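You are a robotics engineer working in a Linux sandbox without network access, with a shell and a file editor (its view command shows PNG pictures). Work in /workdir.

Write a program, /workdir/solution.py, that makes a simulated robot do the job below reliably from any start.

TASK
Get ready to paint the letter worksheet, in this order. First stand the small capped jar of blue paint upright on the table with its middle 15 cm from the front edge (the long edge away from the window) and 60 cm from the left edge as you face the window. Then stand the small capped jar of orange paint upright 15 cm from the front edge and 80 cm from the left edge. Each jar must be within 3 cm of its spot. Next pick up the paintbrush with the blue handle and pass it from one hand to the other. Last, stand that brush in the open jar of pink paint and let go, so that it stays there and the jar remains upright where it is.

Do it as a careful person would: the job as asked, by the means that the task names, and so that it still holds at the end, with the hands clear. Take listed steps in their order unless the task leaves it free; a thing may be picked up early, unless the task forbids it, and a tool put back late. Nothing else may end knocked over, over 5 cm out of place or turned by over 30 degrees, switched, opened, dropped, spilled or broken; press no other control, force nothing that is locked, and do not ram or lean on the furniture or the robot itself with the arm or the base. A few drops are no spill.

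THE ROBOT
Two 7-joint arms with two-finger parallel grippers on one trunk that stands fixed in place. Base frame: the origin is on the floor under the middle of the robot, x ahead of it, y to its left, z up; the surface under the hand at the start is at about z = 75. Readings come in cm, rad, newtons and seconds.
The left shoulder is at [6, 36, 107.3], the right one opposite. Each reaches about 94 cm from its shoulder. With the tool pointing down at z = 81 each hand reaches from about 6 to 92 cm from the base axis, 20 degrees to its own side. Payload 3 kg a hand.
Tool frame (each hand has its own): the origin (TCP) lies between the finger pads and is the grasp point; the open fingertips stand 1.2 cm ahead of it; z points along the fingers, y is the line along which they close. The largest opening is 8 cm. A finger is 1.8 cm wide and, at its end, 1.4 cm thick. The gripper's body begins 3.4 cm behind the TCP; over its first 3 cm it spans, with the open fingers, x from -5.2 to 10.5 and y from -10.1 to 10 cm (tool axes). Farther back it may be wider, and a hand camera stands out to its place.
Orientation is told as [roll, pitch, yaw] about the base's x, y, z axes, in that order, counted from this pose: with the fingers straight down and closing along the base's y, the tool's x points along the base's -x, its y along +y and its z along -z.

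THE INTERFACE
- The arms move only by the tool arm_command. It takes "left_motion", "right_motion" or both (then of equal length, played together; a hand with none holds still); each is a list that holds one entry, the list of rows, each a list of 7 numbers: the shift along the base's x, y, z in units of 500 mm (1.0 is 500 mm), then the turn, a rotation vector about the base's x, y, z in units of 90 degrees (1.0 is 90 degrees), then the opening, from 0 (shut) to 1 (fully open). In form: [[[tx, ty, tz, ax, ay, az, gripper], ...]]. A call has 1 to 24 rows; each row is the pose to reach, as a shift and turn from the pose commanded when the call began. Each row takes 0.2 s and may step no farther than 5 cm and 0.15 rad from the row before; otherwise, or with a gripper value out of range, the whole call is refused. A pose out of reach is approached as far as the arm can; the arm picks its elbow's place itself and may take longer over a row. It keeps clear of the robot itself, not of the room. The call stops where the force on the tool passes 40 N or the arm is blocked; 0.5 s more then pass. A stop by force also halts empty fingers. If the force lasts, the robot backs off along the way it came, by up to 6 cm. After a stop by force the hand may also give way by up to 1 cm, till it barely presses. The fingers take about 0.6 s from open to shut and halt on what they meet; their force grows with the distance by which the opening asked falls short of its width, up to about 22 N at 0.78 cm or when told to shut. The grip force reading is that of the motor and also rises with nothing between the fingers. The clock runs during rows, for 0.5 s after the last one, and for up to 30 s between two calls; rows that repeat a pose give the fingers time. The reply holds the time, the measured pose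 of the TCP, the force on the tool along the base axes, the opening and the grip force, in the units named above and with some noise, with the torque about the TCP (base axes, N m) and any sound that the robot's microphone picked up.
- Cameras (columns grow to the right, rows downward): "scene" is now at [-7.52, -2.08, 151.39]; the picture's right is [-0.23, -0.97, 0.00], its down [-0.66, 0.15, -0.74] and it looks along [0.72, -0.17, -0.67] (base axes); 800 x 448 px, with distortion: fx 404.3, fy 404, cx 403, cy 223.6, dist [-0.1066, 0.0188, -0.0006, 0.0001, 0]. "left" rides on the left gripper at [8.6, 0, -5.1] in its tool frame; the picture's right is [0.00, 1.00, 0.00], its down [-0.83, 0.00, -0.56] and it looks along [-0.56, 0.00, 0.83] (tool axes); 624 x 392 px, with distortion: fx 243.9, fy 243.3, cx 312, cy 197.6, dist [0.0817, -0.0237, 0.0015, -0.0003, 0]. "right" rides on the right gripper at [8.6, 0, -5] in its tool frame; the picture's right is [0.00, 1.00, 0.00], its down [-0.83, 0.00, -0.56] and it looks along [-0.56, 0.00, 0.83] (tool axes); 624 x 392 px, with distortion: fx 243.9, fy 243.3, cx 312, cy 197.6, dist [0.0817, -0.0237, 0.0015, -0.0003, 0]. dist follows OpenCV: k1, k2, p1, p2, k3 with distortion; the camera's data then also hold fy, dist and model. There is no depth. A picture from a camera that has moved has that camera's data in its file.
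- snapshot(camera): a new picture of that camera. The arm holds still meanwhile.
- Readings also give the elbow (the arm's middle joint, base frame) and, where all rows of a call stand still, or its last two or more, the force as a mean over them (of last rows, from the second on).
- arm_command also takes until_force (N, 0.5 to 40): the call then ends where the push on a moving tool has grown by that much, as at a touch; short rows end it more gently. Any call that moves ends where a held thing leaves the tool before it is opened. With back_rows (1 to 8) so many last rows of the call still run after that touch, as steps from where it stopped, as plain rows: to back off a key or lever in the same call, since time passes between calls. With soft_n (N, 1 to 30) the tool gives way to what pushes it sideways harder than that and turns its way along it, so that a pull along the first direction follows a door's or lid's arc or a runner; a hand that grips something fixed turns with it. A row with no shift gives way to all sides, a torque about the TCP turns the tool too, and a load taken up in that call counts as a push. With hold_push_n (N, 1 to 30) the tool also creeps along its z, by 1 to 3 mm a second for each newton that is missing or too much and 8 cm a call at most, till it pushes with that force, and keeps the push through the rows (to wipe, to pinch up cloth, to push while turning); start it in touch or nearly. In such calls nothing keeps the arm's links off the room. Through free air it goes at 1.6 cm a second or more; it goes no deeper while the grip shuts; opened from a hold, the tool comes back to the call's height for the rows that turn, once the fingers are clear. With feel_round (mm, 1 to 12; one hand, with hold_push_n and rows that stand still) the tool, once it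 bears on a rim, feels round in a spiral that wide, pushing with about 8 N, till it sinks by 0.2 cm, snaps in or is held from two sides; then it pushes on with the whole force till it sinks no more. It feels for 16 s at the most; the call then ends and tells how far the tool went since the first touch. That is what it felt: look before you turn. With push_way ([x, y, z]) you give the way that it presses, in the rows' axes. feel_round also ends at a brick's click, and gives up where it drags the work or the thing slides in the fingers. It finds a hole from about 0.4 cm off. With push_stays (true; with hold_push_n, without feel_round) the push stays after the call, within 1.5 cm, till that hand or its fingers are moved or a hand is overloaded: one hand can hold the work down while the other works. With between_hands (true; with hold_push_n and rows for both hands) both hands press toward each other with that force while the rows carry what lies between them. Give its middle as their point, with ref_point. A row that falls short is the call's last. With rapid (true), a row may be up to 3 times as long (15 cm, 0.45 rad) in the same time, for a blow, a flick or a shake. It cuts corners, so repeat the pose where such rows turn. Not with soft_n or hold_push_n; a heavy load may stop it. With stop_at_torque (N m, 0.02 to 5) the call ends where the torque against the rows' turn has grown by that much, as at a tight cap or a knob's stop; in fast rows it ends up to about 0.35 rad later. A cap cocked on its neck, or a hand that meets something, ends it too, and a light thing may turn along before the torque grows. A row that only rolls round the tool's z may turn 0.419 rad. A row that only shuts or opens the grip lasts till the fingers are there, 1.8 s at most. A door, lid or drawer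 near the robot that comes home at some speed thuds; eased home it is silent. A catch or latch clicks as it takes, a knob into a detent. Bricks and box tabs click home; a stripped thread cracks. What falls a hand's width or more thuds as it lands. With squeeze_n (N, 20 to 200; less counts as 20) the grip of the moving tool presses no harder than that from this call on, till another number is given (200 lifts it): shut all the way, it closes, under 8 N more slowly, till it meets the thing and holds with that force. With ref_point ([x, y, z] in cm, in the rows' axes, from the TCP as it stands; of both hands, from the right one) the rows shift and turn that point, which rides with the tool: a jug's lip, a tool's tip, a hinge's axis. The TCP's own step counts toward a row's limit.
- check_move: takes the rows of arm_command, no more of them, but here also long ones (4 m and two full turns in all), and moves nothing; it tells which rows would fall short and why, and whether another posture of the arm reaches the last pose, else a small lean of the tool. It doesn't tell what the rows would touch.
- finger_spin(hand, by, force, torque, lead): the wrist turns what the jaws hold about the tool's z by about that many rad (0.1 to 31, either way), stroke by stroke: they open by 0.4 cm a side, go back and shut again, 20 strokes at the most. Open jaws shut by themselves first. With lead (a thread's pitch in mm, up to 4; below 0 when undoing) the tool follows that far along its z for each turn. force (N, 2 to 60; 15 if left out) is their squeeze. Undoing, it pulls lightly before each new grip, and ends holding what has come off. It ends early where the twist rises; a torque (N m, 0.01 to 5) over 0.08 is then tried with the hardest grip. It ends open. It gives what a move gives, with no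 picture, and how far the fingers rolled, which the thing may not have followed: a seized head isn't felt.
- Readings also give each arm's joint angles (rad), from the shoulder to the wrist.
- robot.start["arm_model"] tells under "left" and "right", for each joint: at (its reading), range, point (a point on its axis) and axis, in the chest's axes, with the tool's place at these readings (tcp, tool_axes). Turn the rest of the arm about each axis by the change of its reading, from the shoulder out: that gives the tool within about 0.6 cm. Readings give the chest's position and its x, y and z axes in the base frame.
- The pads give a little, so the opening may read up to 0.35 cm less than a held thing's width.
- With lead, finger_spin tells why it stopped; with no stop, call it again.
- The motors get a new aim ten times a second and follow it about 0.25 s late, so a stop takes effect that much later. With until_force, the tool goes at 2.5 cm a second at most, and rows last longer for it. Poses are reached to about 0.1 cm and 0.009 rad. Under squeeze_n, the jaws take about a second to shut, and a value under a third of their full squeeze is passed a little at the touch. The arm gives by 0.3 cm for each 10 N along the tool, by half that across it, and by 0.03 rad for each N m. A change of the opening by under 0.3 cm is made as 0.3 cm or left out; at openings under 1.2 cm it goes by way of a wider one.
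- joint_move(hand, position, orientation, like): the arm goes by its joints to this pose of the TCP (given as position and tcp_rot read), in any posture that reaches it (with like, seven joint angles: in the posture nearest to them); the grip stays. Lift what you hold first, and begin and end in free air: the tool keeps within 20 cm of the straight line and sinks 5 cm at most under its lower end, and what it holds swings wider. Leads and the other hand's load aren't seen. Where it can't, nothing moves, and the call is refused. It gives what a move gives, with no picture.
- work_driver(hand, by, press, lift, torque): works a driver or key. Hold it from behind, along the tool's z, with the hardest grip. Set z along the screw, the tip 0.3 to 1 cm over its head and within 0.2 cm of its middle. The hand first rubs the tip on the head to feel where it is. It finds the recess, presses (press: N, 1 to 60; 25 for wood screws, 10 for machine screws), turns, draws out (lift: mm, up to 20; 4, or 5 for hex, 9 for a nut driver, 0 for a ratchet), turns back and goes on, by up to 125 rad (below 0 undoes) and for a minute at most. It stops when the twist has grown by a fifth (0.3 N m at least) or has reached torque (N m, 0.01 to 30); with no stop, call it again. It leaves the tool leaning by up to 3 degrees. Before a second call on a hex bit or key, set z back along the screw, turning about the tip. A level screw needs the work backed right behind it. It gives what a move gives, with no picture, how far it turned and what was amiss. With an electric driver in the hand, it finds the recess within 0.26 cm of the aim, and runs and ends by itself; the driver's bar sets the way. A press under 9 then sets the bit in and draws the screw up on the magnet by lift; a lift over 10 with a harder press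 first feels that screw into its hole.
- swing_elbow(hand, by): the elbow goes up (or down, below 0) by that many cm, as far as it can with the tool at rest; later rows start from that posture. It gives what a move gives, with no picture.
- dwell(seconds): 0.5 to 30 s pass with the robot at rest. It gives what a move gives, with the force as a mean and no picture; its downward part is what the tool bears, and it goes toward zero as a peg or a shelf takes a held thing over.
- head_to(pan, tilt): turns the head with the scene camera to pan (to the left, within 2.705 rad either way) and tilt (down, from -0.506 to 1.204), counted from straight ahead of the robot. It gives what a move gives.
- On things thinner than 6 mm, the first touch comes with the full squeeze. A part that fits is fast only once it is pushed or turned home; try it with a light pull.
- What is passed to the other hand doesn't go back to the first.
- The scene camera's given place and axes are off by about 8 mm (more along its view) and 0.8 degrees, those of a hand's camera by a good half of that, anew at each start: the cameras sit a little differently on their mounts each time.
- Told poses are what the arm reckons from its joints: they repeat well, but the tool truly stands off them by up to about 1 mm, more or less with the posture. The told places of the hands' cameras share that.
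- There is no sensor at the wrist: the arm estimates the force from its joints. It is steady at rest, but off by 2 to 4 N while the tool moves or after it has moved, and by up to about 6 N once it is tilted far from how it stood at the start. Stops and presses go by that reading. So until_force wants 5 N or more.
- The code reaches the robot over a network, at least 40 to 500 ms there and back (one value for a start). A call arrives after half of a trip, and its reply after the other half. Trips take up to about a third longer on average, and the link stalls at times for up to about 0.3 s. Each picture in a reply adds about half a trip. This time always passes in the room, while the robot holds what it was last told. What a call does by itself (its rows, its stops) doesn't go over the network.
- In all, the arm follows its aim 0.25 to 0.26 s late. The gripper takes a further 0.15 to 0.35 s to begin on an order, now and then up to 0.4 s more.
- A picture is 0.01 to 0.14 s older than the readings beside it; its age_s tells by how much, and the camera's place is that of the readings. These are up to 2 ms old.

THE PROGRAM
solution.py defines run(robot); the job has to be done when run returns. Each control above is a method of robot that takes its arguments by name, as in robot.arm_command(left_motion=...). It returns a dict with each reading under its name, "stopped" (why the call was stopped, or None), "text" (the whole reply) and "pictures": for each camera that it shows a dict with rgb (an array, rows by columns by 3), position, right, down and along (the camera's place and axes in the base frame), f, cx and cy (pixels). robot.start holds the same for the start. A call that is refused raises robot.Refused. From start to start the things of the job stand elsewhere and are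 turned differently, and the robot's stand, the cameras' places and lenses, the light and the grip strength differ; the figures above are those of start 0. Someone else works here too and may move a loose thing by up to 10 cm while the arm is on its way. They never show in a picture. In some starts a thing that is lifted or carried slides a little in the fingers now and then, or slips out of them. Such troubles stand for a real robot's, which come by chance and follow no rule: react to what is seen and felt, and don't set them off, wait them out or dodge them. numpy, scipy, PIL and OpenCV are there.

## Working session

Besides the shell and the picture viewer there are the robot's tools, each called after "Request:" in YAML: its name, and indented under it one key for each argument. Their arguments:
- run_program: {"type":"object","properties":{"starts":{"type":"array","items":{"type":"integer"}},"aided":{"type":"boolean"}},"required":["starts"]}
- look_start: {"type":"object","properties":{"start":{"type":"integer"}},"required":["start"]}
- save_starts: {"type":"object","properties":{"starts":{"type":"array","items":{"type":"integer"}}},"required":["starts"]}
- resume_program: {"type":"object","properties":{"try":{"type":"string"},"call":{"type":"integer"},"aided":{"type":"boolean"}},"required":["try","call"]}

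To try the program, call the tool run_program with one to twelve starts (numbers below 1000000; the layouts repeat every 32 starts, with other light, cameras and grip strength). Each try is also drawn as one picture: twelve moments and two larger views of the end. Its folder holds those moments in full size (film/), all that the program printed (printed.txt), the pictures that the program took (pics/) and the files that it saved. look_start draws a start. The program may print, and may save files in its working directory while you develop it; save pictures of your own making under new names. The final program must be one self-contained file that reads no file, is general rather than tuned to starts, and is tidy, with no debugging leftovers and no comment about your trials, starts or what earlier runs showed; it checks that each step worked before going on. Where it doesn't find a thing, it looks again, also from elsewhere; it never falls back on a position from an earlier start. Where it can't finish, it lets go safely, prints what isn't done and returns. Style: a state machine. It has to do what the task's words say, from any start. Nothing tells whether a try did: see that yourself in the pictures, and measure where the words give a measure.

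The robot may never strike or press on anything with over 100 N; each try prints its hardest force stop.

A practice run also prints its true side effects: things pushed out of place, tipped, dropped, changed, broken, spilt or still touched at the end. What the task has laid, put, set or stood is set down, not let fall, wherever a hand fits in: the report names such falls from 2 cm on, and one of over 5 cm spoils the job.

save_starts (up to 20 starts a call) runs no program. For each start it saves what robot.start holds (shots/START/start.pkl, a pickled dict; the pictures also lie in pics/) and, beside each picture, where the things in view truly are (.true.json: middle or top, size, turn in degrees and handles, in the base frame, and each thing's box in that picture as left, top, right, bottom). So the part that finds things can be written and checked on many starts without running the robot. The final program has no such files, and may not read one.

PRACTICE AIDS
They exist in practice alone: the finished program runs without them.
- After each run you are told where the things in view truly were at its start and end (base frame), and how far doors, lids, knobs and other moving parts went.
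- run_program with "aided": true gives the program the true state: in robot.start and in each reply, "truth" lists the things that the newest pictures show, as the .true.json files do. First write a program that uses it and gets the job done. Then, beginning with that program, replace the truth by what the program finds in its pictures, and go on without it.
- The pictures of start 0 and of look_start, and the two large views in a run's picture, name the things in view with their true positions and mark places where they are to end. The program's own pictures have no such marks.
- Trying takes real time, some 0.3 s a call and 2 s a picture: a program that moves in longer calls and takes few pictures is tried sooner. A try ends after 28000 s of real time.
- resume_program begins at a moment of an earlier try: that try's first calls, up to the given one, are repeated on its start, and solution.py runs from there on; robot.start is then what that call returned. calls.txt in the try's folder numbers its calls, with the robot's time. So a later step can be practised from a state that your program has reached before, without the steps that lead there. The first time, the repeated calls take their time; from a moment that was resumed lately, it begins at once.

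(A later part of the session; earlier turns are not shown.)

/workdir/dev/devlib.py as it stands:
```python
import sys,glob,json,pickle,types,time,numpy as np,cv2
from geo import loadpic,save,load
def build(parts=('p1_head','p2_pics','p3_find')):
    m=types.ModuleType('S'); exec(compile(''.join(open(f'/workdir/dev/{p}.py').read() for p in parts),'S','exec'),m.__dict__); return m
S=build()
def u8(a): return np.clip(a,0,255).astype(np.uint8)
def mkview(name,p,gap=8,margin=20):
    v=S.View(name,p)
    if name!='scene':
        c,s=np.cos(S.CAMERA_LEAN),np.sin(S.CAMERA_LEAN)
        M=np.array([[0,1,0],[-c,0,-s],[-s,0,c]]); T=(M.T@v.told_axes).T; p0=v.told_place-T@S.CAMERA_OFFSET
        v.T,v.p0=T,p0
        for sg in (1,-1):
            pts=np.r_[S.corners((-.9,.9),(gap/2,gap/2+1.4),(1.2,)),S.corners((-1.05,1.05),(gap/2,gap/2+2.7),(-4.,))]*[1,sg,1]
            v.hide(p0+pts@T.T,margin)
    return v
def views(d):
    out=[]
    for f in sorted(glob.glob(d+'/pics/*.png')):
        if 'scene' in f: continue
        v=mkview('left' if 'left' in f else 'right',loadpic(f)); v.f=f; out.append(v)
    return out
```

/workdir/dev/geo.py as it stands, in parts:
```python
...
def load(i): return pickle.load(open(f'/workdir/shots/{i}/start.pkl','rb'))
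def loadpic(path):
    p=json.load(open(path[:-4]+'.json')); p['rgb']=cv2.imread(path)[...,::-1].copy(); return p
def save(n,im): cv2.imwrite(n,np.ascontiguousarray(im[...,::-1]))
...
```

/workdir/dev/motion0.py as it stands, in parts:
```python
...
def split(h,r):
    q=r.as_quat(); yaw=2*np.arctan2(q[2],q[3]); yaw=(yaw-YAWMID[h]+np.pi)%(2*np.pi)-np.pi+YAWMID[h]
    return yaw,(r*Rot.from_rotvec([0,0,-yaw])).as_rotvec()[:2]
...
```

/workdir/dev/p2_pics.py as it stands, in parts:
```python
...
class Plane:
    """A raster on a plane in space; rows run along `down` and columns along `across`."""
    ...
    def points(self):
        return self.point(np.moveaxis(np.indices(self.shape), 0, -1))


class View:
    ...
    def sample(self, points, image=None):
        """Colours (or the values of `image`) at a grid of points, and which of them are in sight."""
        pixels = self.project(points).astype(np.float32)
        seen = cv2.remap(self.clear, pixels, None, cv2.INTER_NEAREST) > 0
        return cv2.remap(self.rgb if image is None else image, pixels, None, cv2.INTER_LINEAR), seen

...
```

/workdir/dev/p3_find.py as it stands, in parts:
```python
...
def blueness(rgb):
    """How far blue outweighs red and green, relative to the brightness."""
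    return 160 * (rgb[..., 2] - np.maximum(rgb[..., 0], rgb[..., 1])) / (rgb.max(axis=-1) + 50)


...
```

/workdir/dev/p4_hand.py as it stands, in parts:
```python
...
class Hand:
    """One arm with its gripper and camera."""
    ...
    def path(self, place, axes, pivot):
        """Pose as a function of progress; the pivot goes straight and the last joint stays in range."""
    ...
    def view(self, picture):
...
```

Request:
run_program:
  starts: [0,1,2,3,4,5,6,7,8,9,10,11]

```text
start 0: the program ran to its end; ended at 444 s after 160 calls; force stops 0; side effects: none; picture: runs/009_start0/film.png
truly, at the start (base frame, cm): 
truly, at the end (base frame, cm): paint jar middle [44.5, 21.7, 76.8], turned -55.0 degrees; painting table top [70.0, 10.0, 75.0], turned -90.0 degrees; paint jar middle [44.4, 1.7, 76.8], turned 148.0 degrees; round brush middle [65.2, -11.3, 76.0], turned 0.0 degrees; paint jar middle [75.8, 18.1, 76.8], turned -130.0 degrees; number block middle [59.9, 53.0, 76.7], turned -93.0 degrees; number block middle [59.5, 59.2, 76.7], turned -78.0 degrees; crayon middle [63.0, 45.5, 75.4], turned 3.0 degrees; jar cap middle [44.5, 21.7, 78.3], turned -55.0 degrees; crayon middle [63.6, 43.1, 75.4], turned -4.0 degrees; crayon middle [63.0, 40.7, 75.4], turned 2.0 degrees; number block middle [59.9, 65.4, 76.7], turned -95.0 degrees; crayon middle [63.6, 38.3, 75.4], turned -2.0 degrees; letter block middle [66.0, 53.6, 76.7], turned -86.0 degrees; shape worksheet middle [67.5, -40.0, 75.0], its own corners [[56.5, -25.5, 75.0], [57.5, -55.2, 75.0], [78.5, -54.5, 75.0], [77.5, -24.8, 75.0]], 100% lying open; letter block middle [66.4, 59.8, 76.7], turned -99.0 degrees
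pick_brush: the fingers met something on the way down
pick_brush: the fingers met something on the way down
pick_brush: the fingers met something on the way down
pick_brush: the fingers met something on the way down
pick_brush: the fingers met something on the way down
pick_brush: the fingers met something on the way down
pick_brush: the fingers met something on the way down
pick_brush: the fingers met something on the way down
pick_brush: the fingers met something on the way down
Not done: pass, brush in jar, check

start 1: the program ran to its end; ended at 256 s after 111 calls; force stops 0; side effects: none; picture: runs/009_start1/film.png
truly, at the start (base frame, cm): 
truly, at the end (base frame, cm): paint jar middle [49.0, 16.9, 76.8], turned -55.0 degrees; painting table top [75.0, 5.0, 75.0], turned -90.0 degrees; paint jar middle [49.0, -3.2, 76.8], turned 149.0 degrees; round brush middle [76.7, 15.4, 83.2], turned -14.0 degrees; paint jar middle [80.4, 14.5, 76.8], turned -87.0 degrees; number block middle [64.9, 48.0, 76.7], turned -93.0 degrees; number block middle [64.5, 54.2, 76.7], turned -78.0 degrees; number block middle [64.9, 60.4, 76.7], turned -95.0 degrees; crayon middle [68.0, 40.5, 75.4], turned 3.0 degrees; jar cap middle [49.0, 16.9, 78.3], turned -55.0 degrees; letter block middle [71.0, 48.6, 76.7], turned -86.0 degrees; crayon middle [68.6, 38.1, 75.4], turned -4.0 degrees; crayon middle [68.0, 35.7, 75.4], turned 2.0 degrees; shape worksheet middle [72.5, -45.0, 75.0], its own corners [[61.5, -30.5, 75.0], [62.5, -60.2, 75.0], [83.5, -59.5, 75.0], [82.5, -29.8, 75.0]], 100% lying open; letter block middle [71.4, 54.8, 76.7], turned -99.0 degrees; crayon middle [68.6, 33.3, 75.4], turned -2.0 degrees
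The job is done.

start 2: the program ran to its end; ended at 241 s after 110 calls; force stops 0; side effects: none; picture: runs/009_start2/film.png
truly, at the start (base frame, cm): 
truly, at the end (base frame, cm): paint jar middle [49.1, 11.9, 76.8], turned -55.0 degrees; painting table top [75.0, 0.0, 75.0], turned -90.0 degrees; paint jar middle [49.3, -8.1, 76.8], turned 148.0 degrees; round brush middle [75.3, 10.0, 83.2], turned -20.0 degrees; paint jar middle [78.9, 8.7, 76.8], turned -90.0 degrees; number block middle [64.5, 49.2, 76.7], turned -78.0 degrees; number block middle [64.9, 43.0, 76.7], turned -93.0 degrees; number block middle [64.9, 55.4, 76.7], turned -95.0 degrees; letter block middle [71.0, 43.6, 76.7], turned -86.0 degrees; crayon middle [68.0, 35.5, 75.4], turned 3.0 degrees; letter block middle [71.4, 49.8, 76.7], turned -99.0 degrees; letter block middle [71.0, 56.0, 76.7], turned -83.0 degrees; shape worksheet middle [72.5, -50.0, 75.0], its own corners [[61.5, -35.5, 75.0], [62.5, -65.2, 75.0], [83.5, -64.5, 75.0], [82.5, -34.8, 75.0]], 100% lying open; crayon middle [68.6, 33.1, 75.4], turned -4.0 degrees; crayon middle [68.0, 30.7, 75.4], turned 2.0 degrees; crayon middle [68.6, 28.3, 75.4], turned -2.0 degrees
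The job is done.

start 3: the program ran to its end; ended at 454 s after 203 calls; force stops 0; side effects: jar blue tipped; picture: runs/009_start3/film.png
truly, at the start (base frame, cm): 
truly, at the end (base frame, cm): paint jar middle [65.7, 11.4, 76.6], turned -56.0 degrees; painting table top [75.0, 5.0, 75.0], turned -90.0 degrees; paint jar middle [72.2, 5.6, 76.8], turned 147.0 degrees; round brush middle [54.3, -29.4, 75.3], turned 83.0 degrees; paint jar middle [78.9, 13.6, 76.8], turned -90.0 degrees; number block middle [64.9, 48.0, 76.7], turned -93.0 degrees; number block middle [64.5, 54.2, 76.7], turned -78.0 degrees; number block middle [64.9, 60.4, 76.7], turned -95.0 degrees; crayon middle [68.0, 40.5, 75.4], turned 3.0 degrees; letter block middle [71.0, 48.6, 76.7], turned -86.0 degrees; crayon middle [68.6, 38.1, 75.4], turned -4.0 degrees; crayon middle [68.0, 35.7, 75.4], turned 2.0 degrees; shape worksheet middle [72.5, -45.0, 75.0], its own corners [[61.5, -30.5, 75.0], [62.5, -60.2, 75.0], [83.5, -59.5, 75.0], [82.5, -29.8, 75.0]], 100% lying open; letter block middle [71.4, 54.8, 76.7], turned -99.0 degrees; crayon middle [68.6, 33.3, 75.4], turned -2.0 degrees; letter block middle [71.0, 61.0, 76.7], turned -83.0 degrees
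set_down_jar: the left hand lost the blue jar
find_jar: the blue jar is not to be found
find_jar: the blue jar is not to be found
find_jar: the blue jar is not to be found
find_jar: the blue jar is not to be found
find_jar: the blue jar is not to be found
find_jar: the blue jar is not to be found
find_jar: the blue jar is not to be found
find_jar: the blue jar is not to be found
Not done: blue jar, orange jar, pass, brush in jar, check

start 4: the program ran to its end; ended at 318 s after 126 calls; force stops 0; side effects: none; picture: runs/009_start4/film.png
truly, at the start (base frame, cm): 
truly, at the end (base frame, cm): paint jar middle [44.2, 16.9, 76.8], turned -55.0 degrees; painting table top [70.0, 5.0, 75.0], turned -90.0 degrees; paint jar middle [44.2, -3.1, 76.8], turned 147.0 degrees; round brush middle [46.7, -18.4, 75.3], turned -108.0 degrees; paint jar middle [75.8, 14.6, 76.8], turned 25.0 degrees; number block middle [59.9, 48.0, 76.7], turned -93.0 degrees; number block middle [59.5, 54.2, 76.7], turned -78.0 degrees; number block middle [59.9, 60.4, 76.7], turned -95.0 degrees; crayon middle [63.0, 40.5, 75.4], turned 3.0 degrees; letter block middle [66.0, 48.6, 76.7], turned -86.0 degrees; crayon middle [63.6, 38.1, 75.4], turned -4.0 degrees; crayon middle [63.0, 35.7, 75.4], turned 2.0 degrees; letter block middle [66.4, 54.8, 76.7], turned -99.0 degrees; shape worksheet middle [67.5, -45.0, 75.0], its own corners [[56.5, -30.5, 75.0], [57.5, -60.2, 75.0], [78.5, -59.5, 75.0], [77.5, -29.8, 75.0]], 100% lying open; crayon middle [63.6, 33.3, 75.4], turned -2.0 degrees; letter block middle [66.0, 61.0, 76.7], turned -83.0 degrees
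pass_brush: the brush doesn't show in the right hand
pass_brush: the brush doesn't show in the right hand
pass_brush: the brush doesn't show in the right hand
pass_brush: the brush doesn't show in the right hand
pass_brush: the brush doesn't show in the right hand
pass_brush: the brush doesn't show in the right hand
pass_brush: the brush doesn't show in the right hand
pass_brush: the brush doesn't show in the right hand
pass_brush: the brush doesn't show in the right hand
Not done: pass, brush in jar, check

start 5: the program ran to its end; ended at 263 s after 123 calls; force stops 0; side effects: none; picture: runs/009_start5/film.png
truly, at the start (base frame, cm): 
truly, at the end (base frame, cm): paint jar middle [44.2, 11.9, 76.8], turned -55.0 degrees; painting table top [70.0, 0.0, 75.0], turned -90.0 degrees; paint jar middle [44.2, -8.2, 76.8], turned 142.0 degrees; round brush middle [70.2, 10.1, 83.2], turned -23.0 degrees; paint jar middle [73.8, 8.7, 76.8], turned -90.0 degrees; number block middle [59.5, 49.2, 76.7], turned -78.0 degrees; number block middle [59.9, 43.0, 76.7], turned -93.0 degrees; number block middle [59.9, 55.4, 76.7], turned -95.0 degrees; letter block middle [66.0, 43.6, 76.7], turned -86.0 degrees; letter block middle [66.4, 49.8, 76.7], turned -99.0 degrees; crayon middle [63.0, 35.5, 75.4], turned 3.0 degrees; letter block middle [66.0, 56.0, 76.7], turned -83.0 degrees; shape worksheet middle [67.5, -50.0, 75.0], its own corners [[56.5, -35.5, 75.0], [57.5, -65.2, 75.0], [78.5, -64.5, 75.0], [77.5, -34.8, 75.0]], 100% lying open; crayon middle [63.6, 33.1, 75.4], turned -4.0 degrees; crayon middle [63.0, 30.7, 75.4], turned 2.0 degrees; crayon middle [63.6, 28.3, 75.4], turned -2.0 degrees
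set_down_jar: the left hand was stopped: stopped in row 1 (left hand): the held thing left the tool; the commanded pose is now the measured one
recover: the left hand lost the orange jar
The job is done.

start 6: the program ran to its end; ended at 244 s after 110 calls; force stops 0; side effects: none; picture: runs/009_start6/film.png
truly, at the start (base frame, cm): 
truly, at the end (base frame, cm): paint jar middle [49.2, 11.8, 76.8], turned -54.0 degrees; painting table top [75.0, 0.0, 75.0], turned -90.0 degrees; paint jar middle [49.2, -8.2, 76.8], turned 147.0 degrees; round brush middle [75.2, 10.0, 83.2], turned -20.0 degrees; paint jar middle [78.8, 8.7, 76.8], turned -89.0 degrees; number block middle [64.5, 49.2, 76.7], turned -78.0 degrees; number block middle [64.9, 43.0, 76.7], turned -93.0 degrees; number block middle [64.9, 55.4, 76.7], turned -95.0 degrees; letter block middle [71.0, 43.6, 76.7], turned -86.0 degrees; letter block middle [71.4, 49.8, 76.7], turned -99.0 degrees; crayon middle [68.0, 35.5, 75.4], turned 3.0 degrees; letter block middle [71.0, 56.0, 76.7], turned -83.0 degrees; shape worksheet middle [72.5, -50.0, 75.0], its own corners [[61.5, -35.5, 75.0], [62.5, -65.2, 75.0], [83.5, -64.5, 75.0], [82.5, -34.8, 75.0]], 100% lying open; crayon middle [68.6, 33.1, 75.4], turned -4.0 degrees; crayon middle [68.0, 30.7, 75.4], turned 2.0 degrees; crayon middle [68.6, 28.3, 75.4], turned -2.0 degrees
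The job is done.

start 7: the program ran to its end; ended at 237 s after 109 calls; force stops 0; side effects: none; picture: runs/009_start7/film.png
truly, at the start (base frame, cm): 
truly, at the end (base frame, cm): paint jar middle [44.3, 16.8, 76.8], turned -54.0 degrees; painting table top [70.0, 5.0, 75.0], turned -90.0 degrees; paint jar middle [44.2, -3.2, 76.8], turned 147.0 degrees; round brush middle [70.2, 14.8, 83.2], turned -17.0 degrees; paint jar middle [73.8, 13.7, 76.8], turned -90.0 degrees; number block middle [59.9, 48.0, 76.7], turned -93.0 degrees; number block middle [59.5, 54.2, 76.7], turned -78.0 degrees; number block middle [59.9, 60.4, 76.7], turned -95.0 degrees; crayon middle [63.0, 40.5, 75.4], turned 3.0 degrees; letter block middle [66.0, 48.6, 76.7], turned -86.0 degrees; crayon middle [63.6, 38.1, 75.4], turned -4.0 degrees; crayon middle [63.0, 35.7, 75.4], turned 2.0 degrees; shape worksheet middle [67.5, -45.0, 75.0], its own corners [[56.5, -30.5, 75.0], [57.5, -60.2, 75.0], [78.5, -59.5, 75.0], [77.5, -29.8, 75.0]], 100% lying open; letter block middle [66.4, 54.8, 76.7], turned -99.0 degrees; crayon middle [63.6, 33.3, 75.4], turned -2.0 degrees; letter block middle [66.0, 61.0, 76.7], turned -83.0 degrees
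The job is done.

start 8: the program ran to its end; ended at 289 s after 109 calls; force stops 0; side effects: none; picture: runs/009_start8/film.png
truly, at the start (base frame, cm): 
truly, at the end (base frame, cm): paint jar middle [39.0, 21.8, 76.8], turned -54.0 degrees; painting table top [65.0, 10.0, 75.0], turned -90.0 degrees; paint jar middle [39.1, 1.8, 76.8], turned 148.0 degrees; round brush middle [66.4, 19.9, 83.2], turned -17.0 degrees; paint jar middle [70.1, 18.8, 76.8], turned 83.0 degrees; number block middle [54.9, 53.0, 76.7], turned -93.0 degrees; number block middle [54.5, 59.2, 76.7], turned -78.0 degrees; crayon middle [58.0, 45.5, 75.4], turned 3.0 degrees; crayon middle [58.6, 43.1, 75.4], turned -4.0 degrees; crayon middle [58.0, 40.7, 75.4], turned 2.0 degrees; letter block middle [61.0, 53.6, 76.7], turned -86.0 degrees; crayon middle [58.6, 38.3, 75.4], turned -2.0 degrees; number block middle [54.9, 65.4, 76.7], turned -95.0 degrees; shape worksheet middle [62.5, -40.0, 75.0], its own corners [[51.5, -25.5, 75.0], [52.5, -55.2, 75.0], [73.5, -54.5, 75.0], [72.5, -24.8, 75.0]], 100% lying open; jar cap middle [39.0, 21.8, 78.3], turned -54.0 degrees; letter block middle [61.4, 59.8, 76.7], turned -99.0 degrees
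The job is done.

start 9: the program ran to its end; ended at 304 s after 110 calls; force stops 0; side effects: none; picture: runs/009_start9/film.png
truly, at the start (base frame, cm): 
truly, at the end (base frame, cm): paint jar middle [44.3, 16.8, 76.8], turned -54.0 degrees; painting table top [70.0, 5.0, 75.0], turned -90.0 degrees; paint jar middle [44.4, -3.2, 76.8], turned 147.0 degrees; round brush middle [70.1, 14.9, 83.2], turned -18.0 degrees; paint jar middle [73.7, 13.7, 76.8], turned -90.0 degrees; number block middle [59.9, 48.0, 76.7], turned -93.0 degrees; number block middle [59.5, 54.2, 76.7], turned -78.0 degrees; number block middle [59.9, 60.4, 76.7], turned -95.0 degrees; crayon middle [63.0, 40.5, 75.4], turned 3.0 degrees; letter block middle [66.0, 48.6, 76.7], turned -86.0 degrees; crayon middle [63.6, 38.1, 75.4], turned -4.0 degrees; crayon middle [63.0, 35.7, 75.4], turned 2.0 degrees; letter block middle [66.4, 54.8, 76.7], turned -99.0 degrees; shape worksheet middle [67.5, -45.0, 75.0], its own corners [[56.5, -30.5, 75.0], [57.5, -60.2, 75.0], [78.5, -59.5, 75.0], [77.5, -29.8, 75.0]], 100% lying open; crayon middle [63.6, 33.3, 75.4], turned -2.0 degrees; letter block middle [66.0, 61.0, 76.7], turned -83.0 degrees
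The job is done.

start 10: the program ran to its end; ended at 268 s after 116 calls; force stops 0; side effects: none; picture: runs/009_start10/film.png
truly, at the start (base frame, cm): 
truly, at the end (base frame, cm): paint jar middle [44.1, 16.9, 76.8], turned -55.0 degrees; painting table top [70.0, 5.0, 75.0], turned -90.0 degrees; paint jar middle [44.1, -3.0, 76.8], turned 148.0 degrees; round brush middle [71.7, 13.0, 83.2], turned -19.0 degrees; paint jar middle [75.3, 11.8, 76.8], turned 12.0 degrees; number block middle [59.9, 48.0, 76.7], turned -93.0 degrees; number block middle [59.5, 54.2, 76.7], turned -78.0 degrees; number block middle [59.9, 60.4, 76.7], turned -95.0 degrees; crayon middle [63.0, 40.5, 75.4], turned 3.0 degrees; letter block middle [66.0, 48.6, 76.7], turned -86.0 degrees; crayon middle [63.6, 38.1, 75.4], turned -4.0 degrees; crayon middle [63.0, 35.7, 75.4], turned 2.0 degrees; shape worksheet middle [67.5, -45.0, 75.0], its own corners [[56.5, -30.5, 75.0], [57.5, -60.2, 75.0], [78.5, -59.5, 75.0], [77.5, -29.8, 75.0]], 100% lying open; letter block middle [66.4, 54.8, 76.7], turned -99.0 degrees; crayon middle [63.6, 33.3, 75.4], turned -2.0 degrees; letter block middle [66.0, 61.0, 76.7], turned -83.0 degrees
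pass_brush: the brush doesn't show in the right hand
The job is done.

start 11: the program ran to its end; ended at 398 s after 160 calls; force stops 0; side effects: none; picture: runs/009_start11/film.png
truly, at the start (base frame, cm): 
truly, at the end (base frame, cm): paint jar middle [44.3, 11.9, 76.8], turned -55.0 degrees; painting table top [70.0, 0.0, 75.0], turned -90.0 degrees; paint jar middle [44.3, -8.2, 76.8], turned 148.0 degrees; round brush middle [65.2, -21.3, 76.0], turned 0.0 degrees; paint jar middle [74.9, 7.1, 76.8], turned 178.0 degrees; number block middle [59.5, 49.2, 76.7], turned -78.0 degrees; number block middle [59.9, 43.0, 76.7], turned -93.0 degrees; number block middle [59.9, 55.4, 76.7], turned -95.0 degrees; letter block middle [66.0, 43.6, 76.7], turned -86.0 degrees; letter block middle [66.4, 49.8, 76.7], turned -99.0 degrees; crayon middle [63.0, 35.5, 75.4], turned 3.0 degrees; letter block middle [66.0, 56.0, 76.7], turned -83.0 degrees; shape worksheet middle [67.5, -50.0, 75.0], its own corners [[56.5, -35.5, 75.0], [57.5, -65.2, 75.0], [78.5, -64.5, 75.0], [77.5, -34.8, 75.0]], 100% lying open; crayon middle [63.6, 33.1, 75.4], turned -4.0 degrees; crayon middle [63.0, 30.7, 75.4], turned 2.0 degrees; crayon middle [63.6, 28.3, 75.4], turned -2.0 degrees
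pick_brush: the fingers met something on the way down
pick_brush: the fingers met something on the way down
pick_brush: the fingers met something on the way down
pick_brush: the fingers met something on the way down
pick_brush: the fingers met something on the way down
pick_brush: the fingers met something on the way down
pick_brush: the fingers met something on the way down
pick_brush: the fingers met something on the way down
pick_brush: the fingers met something on the way down
Not done: pass, brush in jar, check
```

```bash
cd /workdir/runs; grep -A75 -m1 '>> find_brush' 009_start0/log.txt | grep -v 'snapshot\|^>>' | cut -c1-150 | grep -v 'gap 7.9\|gap 8.0' | head -32; cd ../dev; python3 - <<'E'
import glob,cv2,numpy as np
fs=sorted(glob.glob('../runs/009_start0/pics/*.png')); print([f[-13:] for f in fs[22:28]])
ims=[cv2.imread(f) for f in fs[22:26]]
cv2.imwrite('/tmp/z.png',np.vstack([np.hstack(ims[:2]),np.hstack(ims[2:])]))
E
```

```text
Brush(tip=array([ 74.57, -11.31,  76.87]), way=array([-1.  , -0.  , -0.08]))
[ 65.6  -11.33  76.64] 3.14 [-0.  0.] 2.2 0.04 room 0.22
68 right t 186.5 [ 65.08 -11.05  88.11] gap 2.21 F [0.8, -2.0, 1.9] q [ 0.83  0.57 -0.47  1.86  0.34  0.79 -1.23] None []
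69 right t 191.2 [ 65.62 -11.35  88.06] gap 2.21 F [1.9, -3.4, 1.5] q [ 0.53  0.53 -0.15  1.84  0.11  0.78 -2.83] None []
70 right t 192.6 [ 65.61 -11.32  83.65] gap 2.21 F [0.1, -3.3, 1.9] q [ 0.54  0.61 -0.16  1.84  0.15  0.7  -2.85] None []
72 right t 198.2 [ 65.55 -11.34  77.88] gap 2.21 F [1.4, -2.5, 2.0] q [ 0.52  0.73 -0.13  1.82  0.15  0.61 -2.85] None []
73 right t 201.2 [ 65.64 -11.33  77.42] gap 2.21 F [1.6, -2.8, 2.9] q [ 0.51  0.74 -0.12  1.81  0.15  0.6  -2.85] stopped in row 11 (right hand): the 
!! pick_brush the fingers met something on the way down
74 right t 203.3 [ 65.59 -11.31  88.02] gap 2.21 F [1.1, -2.0, -2.4] q [ 0.51  0.53 -0.13  1.84  0.09  0.77 -2.81] None []
Brush(tip=array([ 74.61, -11.33,  76.82]), way=array([-1.  , -0.  , -0.08]))
[ 63.65 -11.34  76.47] 3.14 [-0.  0.] 2.2 0.1 room 0.14
79 right t 219.3 [ 63.68 -11.    88.07] gap 2.23 F [-0.2, -3.9, 0.9] q [ 0.82  0.53 -0.44  1.9   0.32  0.78 -1.21] None []
80 right t 224.0 [ 63.67 -11.34  88.12] gap 2.23 F [-0.4, -2.1, 1.4] q [ 0.55  0.48 -0.15  1.92  0.1   0.75 -2.8 ] None []
81 right t 225.4 [ 63.61 -11.3   83.49] gap 2.23 F [0.6, -2.1, 2.5] q [ 0.53  0.57 -0.13  1.92  0.11  0.66 -2.81] None []
83 right t 231.0 [ 63.65 -11.41  77.64] gap 2.23 F [-0.1, -1.2, 1.6] q [ 0.52  0.7  -0.12  1.89  0.14  0.57 -2.83] None []
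84 right t 233.9 [ 63.69 -11.31  77.24] gap 2.23 F [-0.1, -1.7, 1.0] q [ 0.52  0.7  -0.12  1.88  0.14  0.56 -2.83] stopped in row 10 (right hand): the
!! pick_brush the fingers met something on the way down
85 right t 236.1 [ 63.61 -11.33  88.02] gap 2.23 F [0.2, -2.1, -0.6] q [ 0.52  0.48 -0.12  1.92  0.08  0.74 -2.79] None []
Brush(tip=array([ 74.59, -11.32,  76.86]), way=array([-1.  , -0.  , -0.08]))
[ 65.83 -11.33  76.85] 0.0 [-0.   0.3] 2.2 0.34 room -0.44
90 right t 249.4 [ 65.85 -11.33  88.09] gap 2.19 F [-1.5, -3.3, 0.3] q [ 0.84  0.79 -0.62  1.51  0.52  1.31  0.08] None []
91 right t 250.9 [ 65.72 -11.27  83.86] gap 2.19 F [0.2, -4.0, 3.1] q [ 0.82  0.85 -0.58  1.52  0.55  1.24  0.07] None []
93 right t 256.3 [ 65.91 -11.33  78.08] gap 2.19 F [0.1, -2.3, 2.4] q [ 0.79  0.95 -0.55  1.48  0.6   1.17  0.04] None []
94 right t 259.2 [ 65.91 -11.38  77.56] gap 2.19 F [-0.1, -2.6, 2.9] q [ 0.79  0.96 -0.54  1.48  0.6   1.16  0.04] stopped in row 10 (right hand): the
!! pick_brush the fingers met something on the way down
95 right t 261.3 [ 65.87 -11.41  88.04] gap 2.19 F [-0.4, -1.7, -0.2] q [ 0.82  0.78 -0.59  1.51  0.51  1.3   0.09] None []
Brush(tip=array([ 74.58, -11.34,  76.86]), way=array([-1.  , -0.  , -0.08]))
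[ 65.61 -11.34  76.64] 3.14 [-0.  0.] 2.2 0.04 room 0.2
100 right t 276.2 [ 64.67 -11.03  88.09] gap 2.17 F [-1.5, -3.8, 1.4] q [ 0.79  0.55 -0.42  1.87  0.3   0.78 -1.21] None []
101 right t 280.9 [ 65.61 -11.35  88.04] gap 2.17 F [0.5, -2.4, -0.3] q [ 0.5   0.53 -0.12  1.84  0.09  0.78 -2.8 ] None []
102 right t 282.4 [ 65.66 -11.31  83.66] gap 2.17 F [0.5, -3.4, 0.8] q [ 0.49  0.61 -0.1   1.84  0.09  0.7  -2.8 ] None []
104 right t 287.9 [ 65.57 -11.33  77.87] gap 2.17 F [0.8, -2.9, 0.6] q [ 0.49  0.73 -0.1   1.81  0.12  0.61 -2.82] None []
['083_right.png', '086_right.png', '091_right.png', '097_right.png', '100_right.png', '105_right.png']
```

View /tmp/z.png

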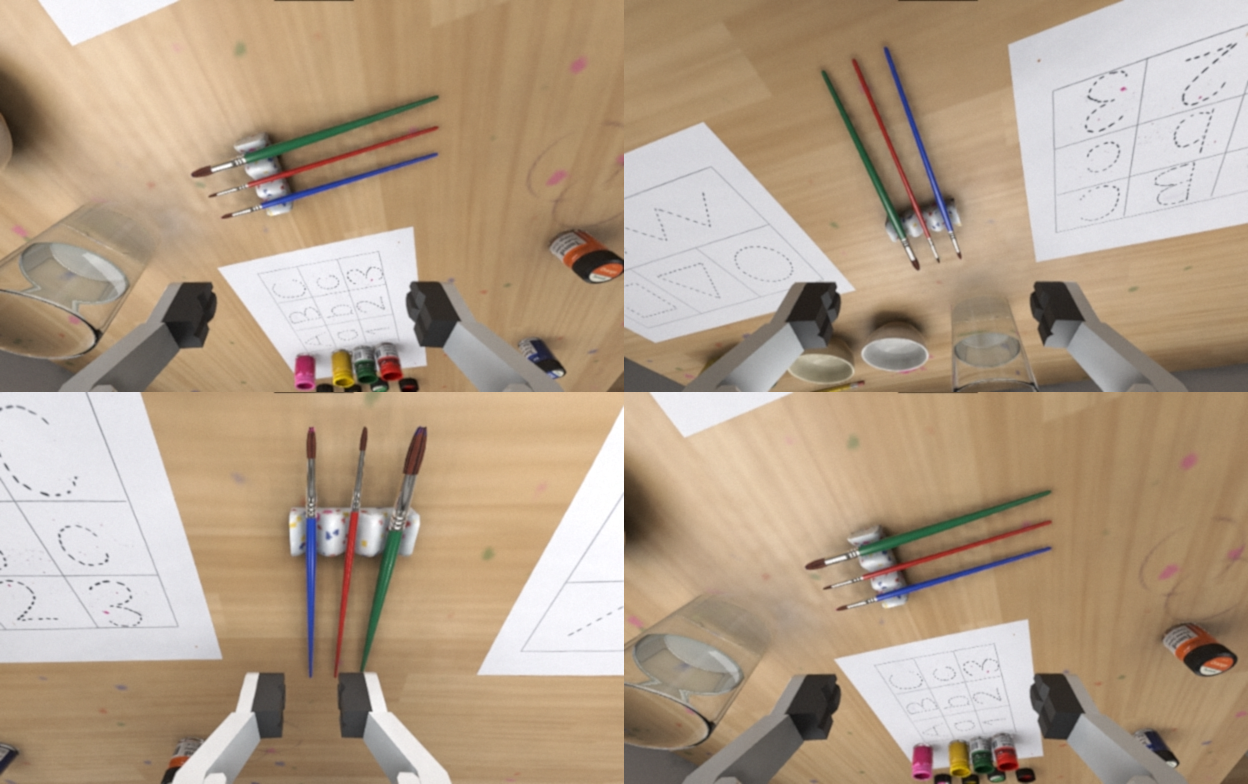

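```bash
cd /workdir/runs; grep -A26 -m1 '>> find_brush' 009_start4/log.txt | cut -c1-150 | tail -19; grep -B12 -A3 -m1 '!!' 009_start3/log.txt | cut -c1-260;  grep -B5 -A3 -m1 '!!' 009_start5/log.txt | cut -c1-200; cd ../dev; python3 - <<'E'
import glob,cv2,numpy as np
f4=sorted(glob.glob('../runs/009_start4/pics/*.png')); f10=sorted(glob.glob('../runs/009_start10/pics/*.png')); f3=sorted(glob.glob('../runs/009_start3/pics/*.png'))
fs=[f4[25],f4[26],f10[25],f10[26],f3[15],f3[16]]; print([f[-25:] for f in fs])
ims=[cv2.imread(f) for f in fs]
cv2.imwrite('/tmp/z.png',np.vstack([np.hstack(ims[i:i+2]) for i in (0,2,4)]))
E
```

```text
>> choose_grasp
[ 42.22 -23.47  76.23] 1.86 [0. 0.] 2.2 0.0 room 1.8
68 right t 171.4 [ 42.21 -23.44  88.05] gap 2.2 F [-0.9, 0.3, 1.0] q [ 1.02 -0.12 -0.72  2.77 -0.18  0.48 -1.4 ] None []
69 right t 172.7 [ 42.25 -23.52  83.23] gap 2.2 F [-1.4, 0.1, 1.4] q [ 1.06  0.09 -0.68  2.77  0.2   0.31 -1.67] None []
70 snapshot {'camera': 'right'}
71 right t 177.6 [ 42.17 -23.47  77.44] gap 2.2 F [-1.6, 0.1, 0.5] q [ 0.87  0.33 -0.38  2.69  0.68  0.19 -2.03] None []
72 right t 182.0 [ 42.22 -23.43  76.23] gap 2.2 F [-0.9, 0.0, 1.4] q [ 0.81  0.37 -0.31  2.67  0.74  0.17 -2.07] stopped in row 19 (right hand): the f
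73 right t 183.5 [ 42.22 -23.43  76.23] gap 0.43 F [-1.1, 0.4, 1.0] q [ 0.81  0.37 -0.31  2.67  0.74  0.17 -2.07] None []
74 right t 185.2 [ 42.22 -23.39  80.2 ] gap 0.43 F [-1.5, -0.6, 1.2] q [ 0.98  0.22 -0.54  2.73  0.49  0.25 -1.88] None []
75 right t 186.8 [ 42.21 -23.47  88.09] gap 0.43 F [-1.2, -1.1, 0.2] q [ 1.08 -0.13 -0.78  2.77 -0.2   0.48 -1.38] None []
>> pass_brush
76 right t 190.7 [ 46.04 -19.93  89.02] gap 0.43 F [-0.2, -0.5, -0.4] q [ 1.77 -0.74 -1.6   2.8   0.63 -0.02 -1.85] None []
77 left t 194.9 [ 44.84  -4.09 102.4 ] gap 3.17 F [0.5, -0.1, 1.2] q [ 0.64  0.03  0.    2.26  1.06  0.88 -0.4 ] None []
>> measure_held
78 snapshot {'camera': 'left'}
!! measure_held the brush doesn't show in the right hand
!! pass_brush the brush doesn't show in the right hand
>> recover
79 left t 197.1 [ 46.55   1.3  108.08] gap 3.17 F [0.3, -0.6, -0.1] q [ 0.56 -0.09 -0.06  2.26  0.94  1.03 -0.34] None []
{'blue jar': array([66.9 ,  7.39, 78.71]), 'orange jar': array([72.12,  5.63, 78.71]), 'pink jar': array([78.87, 13.6 , 78.57]), 'brush': array([ 54.26, -28.33,  75.29])}
>> pick_jar
>> choose_grasp
[66.9   7.39 77.59] -0.89 [0. 0.] 4.6 0.02 room 0.52
27 left t 80.3 [66.86  7.32 85.64] gap 4.61 F [0.0, 0.0, -0.2] q [ 0.44  0.64  0.    1.72  0.    0.78 -0.45] None []
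28 left t 81.7 [66.94  7.43 81.59] gap 4.61 F [0.5, -0.5, 0.9] q [ 0.44  0.72  0.    1.71 -0.    0.71 -0.45] None []
29 snapshot {'camera': 'left'}
30 left t 86.5 [66.96  7.45 77.63] gap 4.61 F [0.7, 0.0, 1.4] q [ 0.45  0.8  -0.02  1.69  0.02  0.66 -0.47] None []
31 left t 88.0 [66.95  7.45 77.65] gap 3.19 F [1.1, -0.1, 1.7] q [ 0.45  0.79 -0.02  1.69  0.02  0.66 -0.47] None []
32 left t 89.9 [66.95  7.43 81.93] gap 3.19 F [1.0, -0.1, 0.0] q [ 0.45  0.71 -0.02  1.71  0.02  0.72 -0.46] None []
>> set_down_jar
33 left t 92.1 [57.89 12.18 81.95] gap 0.0 F [1.2, -1.3, -0.2] q [ 0.44  0.47 -0.01  2.14  0.01  0.52 -0.47] stopped in row 8 (left hand): the held thing left the tool; the commanded pose is now the measured one ['stopped in row 8 (left hand): the held thing l
!! set_down_jar the left hand lost the blue jar
>> recover
34 left t 93.8 [57.9  12.18 88.  ] gap 0.0 F [0.2, 0.0, -0.8] q [ 0.44  0.34 -0.01  2.15  0.    0.64 -0.47] None []
>> find_jar
50 left t 119.2 [67.27  0.6  77.52] gap 4.6 F [2.1, -1.7, 0.0] q [ 0.67  0.9  -0.18  1.49  0.2   0.77 -0.12] None []
51 left t 121.0 [67.27  0.6  77.53] gap 3.17 F [1.9, -2.1, -0.1] q [ 0.67  0.9  -0.18  1.49  0.2   0.77 -0.12] None []
52 left t 122.6 [67.3   0.64 81.84] gap 3.17 F [0.8, -0.8, -3.7] q [ 0.68  0.82 -0.19  1.52  0.19  0.82 -0.11] None []
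>> set_down_jar
53 left t 123.1 [67.18  0.62 81.84] gap 1.82 F [1.5, -0.5, -3.2] q [ 0.68  0.82 -0.19  1.52  0.19  0.82 -0.11] stopped in row 1 (left hand): the held thing left the tool; the commanded pose is now the
!! set_down_jar the left hand was stopped: stopped in row 1 (left hand): the held thing left the tool; the commanded pose is now the measured one
>> recover
54 left t 124.1 [67.19  0.61 81.85] gap 0.0 F [1.5, -0.3, -3.1] q [ 0.68  0.82 -0.19  1.52  0.19  0.82 -0.11] None []
!! recover the left hand lost the orange jar
['_start4/pics/100_left.png', '_start4/pics/106_left.png', 'start10/pics/102_left.png', 'start10/pics/108_left.png', '_start3/pics/047_left.png', '_start3/pics/049_left.png']
```

View /tmp/z.png

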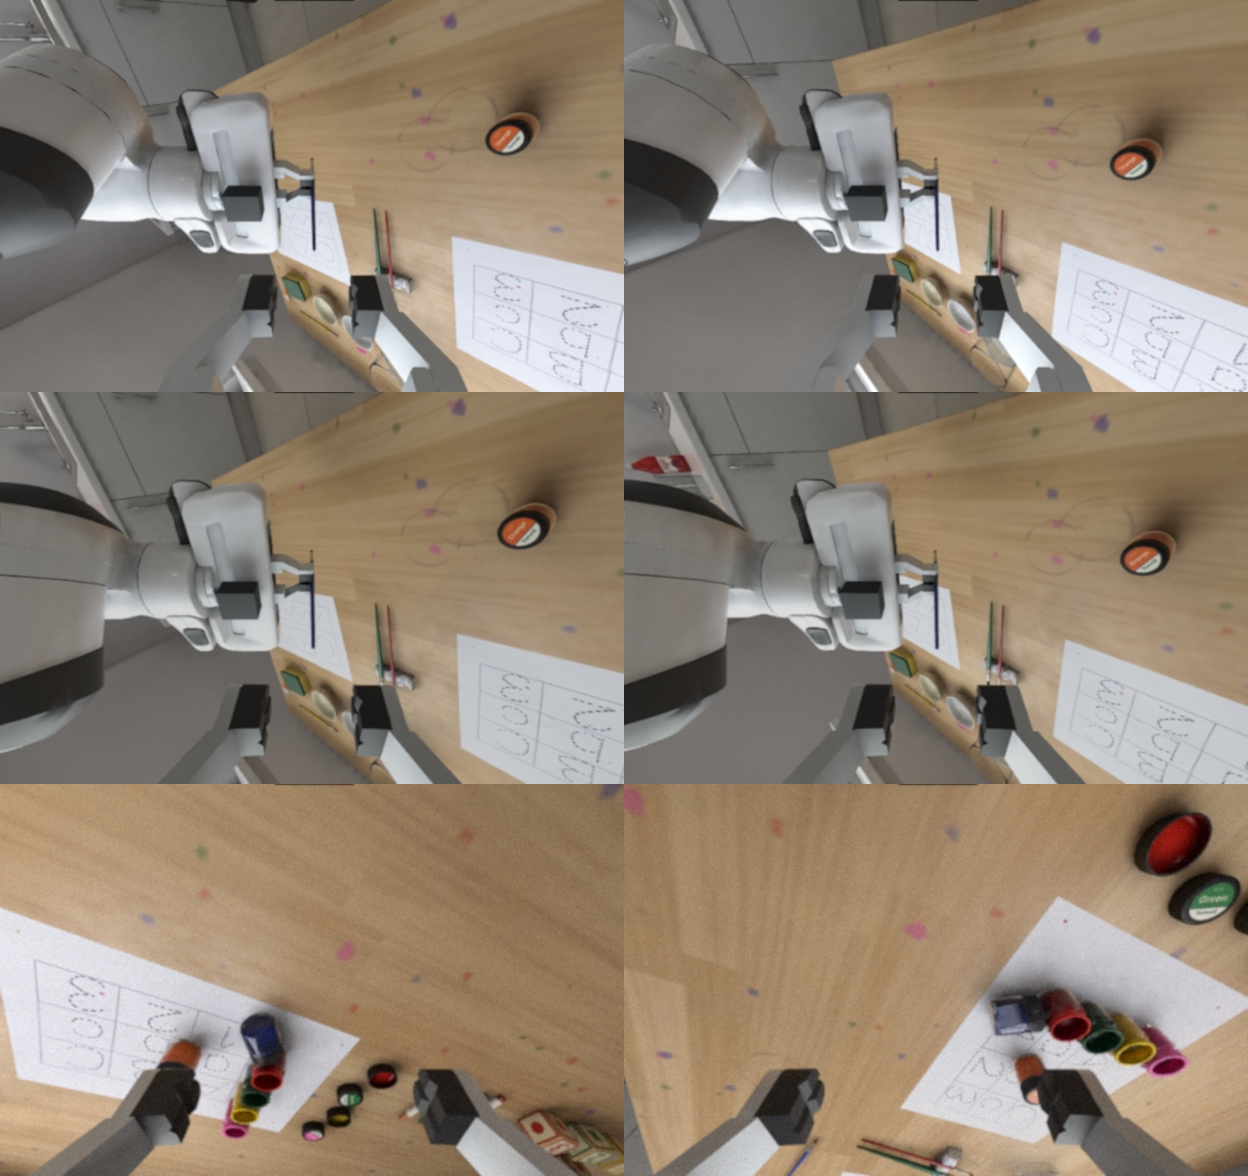

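```bash
cd /workdir/dev; cat >> devlib.py <<'E'
SH=build(('p1_head','p2_pics','p3_find','p4_hand'))
def runviews(d):
    """views of a run with true finger masks; v.hands = (left, right), v.n = call number in log"""
    st=pickle.load(open(d+'/state.pkl','rb')); fs=[f for f in sorted(glob.glob(d+'/pics/*.png'),key=lambda f:int(f.split('/')[-1].split('_')[0])) if not f.split('/')[-1].startswith('000')]
    log=[l.split() for l in open(d+'/log.txt')]; ns=[int(l[0]) for l in log if len(l)>1 and l[1]=='snapshot']
    out={}
    for n,f in zip(ns,fs):
        if n not in st['snap']: break
        out[n]=(f,st['snap'][n],st['err'],st['table'])
    return out
def getview(entry):
    f,r,err,table=entry
    l=types.SimpleNamespace(readings=r); l.hands=[SH.Hand(l,'left'),SH.Hand(l,'right')]
    for h in l.hands: h.mount_error=err[h.name]
    v=l.hands['right' in f.split('/')[-1]].view(loadpic(f)); v.hands=l.hands; v.table=table; v.f=f
    return v
np.set_printoptions(precision=2,suppress=True,linewidth=200)
E
cat > /tmp/d.py <<'E'
import sys; sys.path.insert(0,'/workdir/dev')
from devlib import *
S=SH; ims=[]
for d in ['009_start4','009_start10','009_start1','009_start2','009_start6','009_start7','009_start8','009_start9']:
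    d='/workdir/runs/'+d; E=runviews(d); L=open(d+'/log.txt').read().split('\n')
    ns=[int(L[i+1].split()[0]) for i,l in enumerate(L) if l=='>> measure_held' and 'left' in L[i+1]][:2]
    for n in ns:
        v=getview(E[n]); R=v.hands[1]; A=R.axes
        pl=S.Plane(R.place-4*A[:,0]+.9*A[:,2],(26,5),.07,A[:,0],A[:,2]); rgb,seen=v.sample(pl.points())
        b=cv2.GaussianBlur(S.blueness(rgb),(0,0),1.4)
        r=130; c=b[r].argmax(); print(d[-7:],n,rgb[r,c].round(),b[r,c].round(),rgb[r,c+15].round(),b[r,c+15].round())
        im=u8(rgb); im[~seen]//=2; ims.append(np.vstack([im,u8(np.dstack([b*4]*3))]))
save('/tmp/z.png',np.hstack(ims))
E
python3 /tmp/d.py
```

```text
_start4 78 [51. 54. 80.] 22.0 [248. 249. 252.] 2.0
_start4 83 [53. 58. 83.] 23.0 [247. 246. 249.] 1.0
start10 80 [53. 57. 81.] 21.0 [235. 235. 235.] 1.0
start10 85 [64. 70. 94.] 22.0 [233. 233. 233.] 0.0
_start1 80 [44. 46. 66.] 19.0 [228. 226. 224.] -2.0
_start1 82 [32. 37. 65.] 29.0 [228. 222. 218.] -7.0
_start2 79 [46. 49. 75.] 24.0 [184. 154. 121.] -41.0
_start2 81 [30. 36. 71.] 35.0 [187. 158. 119.] -46.0
_start6 79 [32. 40. 67.] 27.0 [194. 175. 154.] -27.0
_start6 81 [32. 38. 74.] 35.0 [187. 159. 120.] -43.0
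_start7 78 [33. 40. 73.] 33.0 [229. 228. 215.] -8.0
_start7 80 [34. 41. 79.] 38.0 [222. 222. 221.] -1.0Traceback (most recent call last):
  File "/tmp/d.py", line 11, in <module>
    r=130; c=b[r].argmax(); print(d[-7:],n,rgb[r,c].round(),b[r,c].round(),rgb[r,c+15].round(),b[r,c+15].round())
                                                                           ~~~^^^^^^^^
IndexError: index 85 is out of bounds for axis 1 with size 71
```

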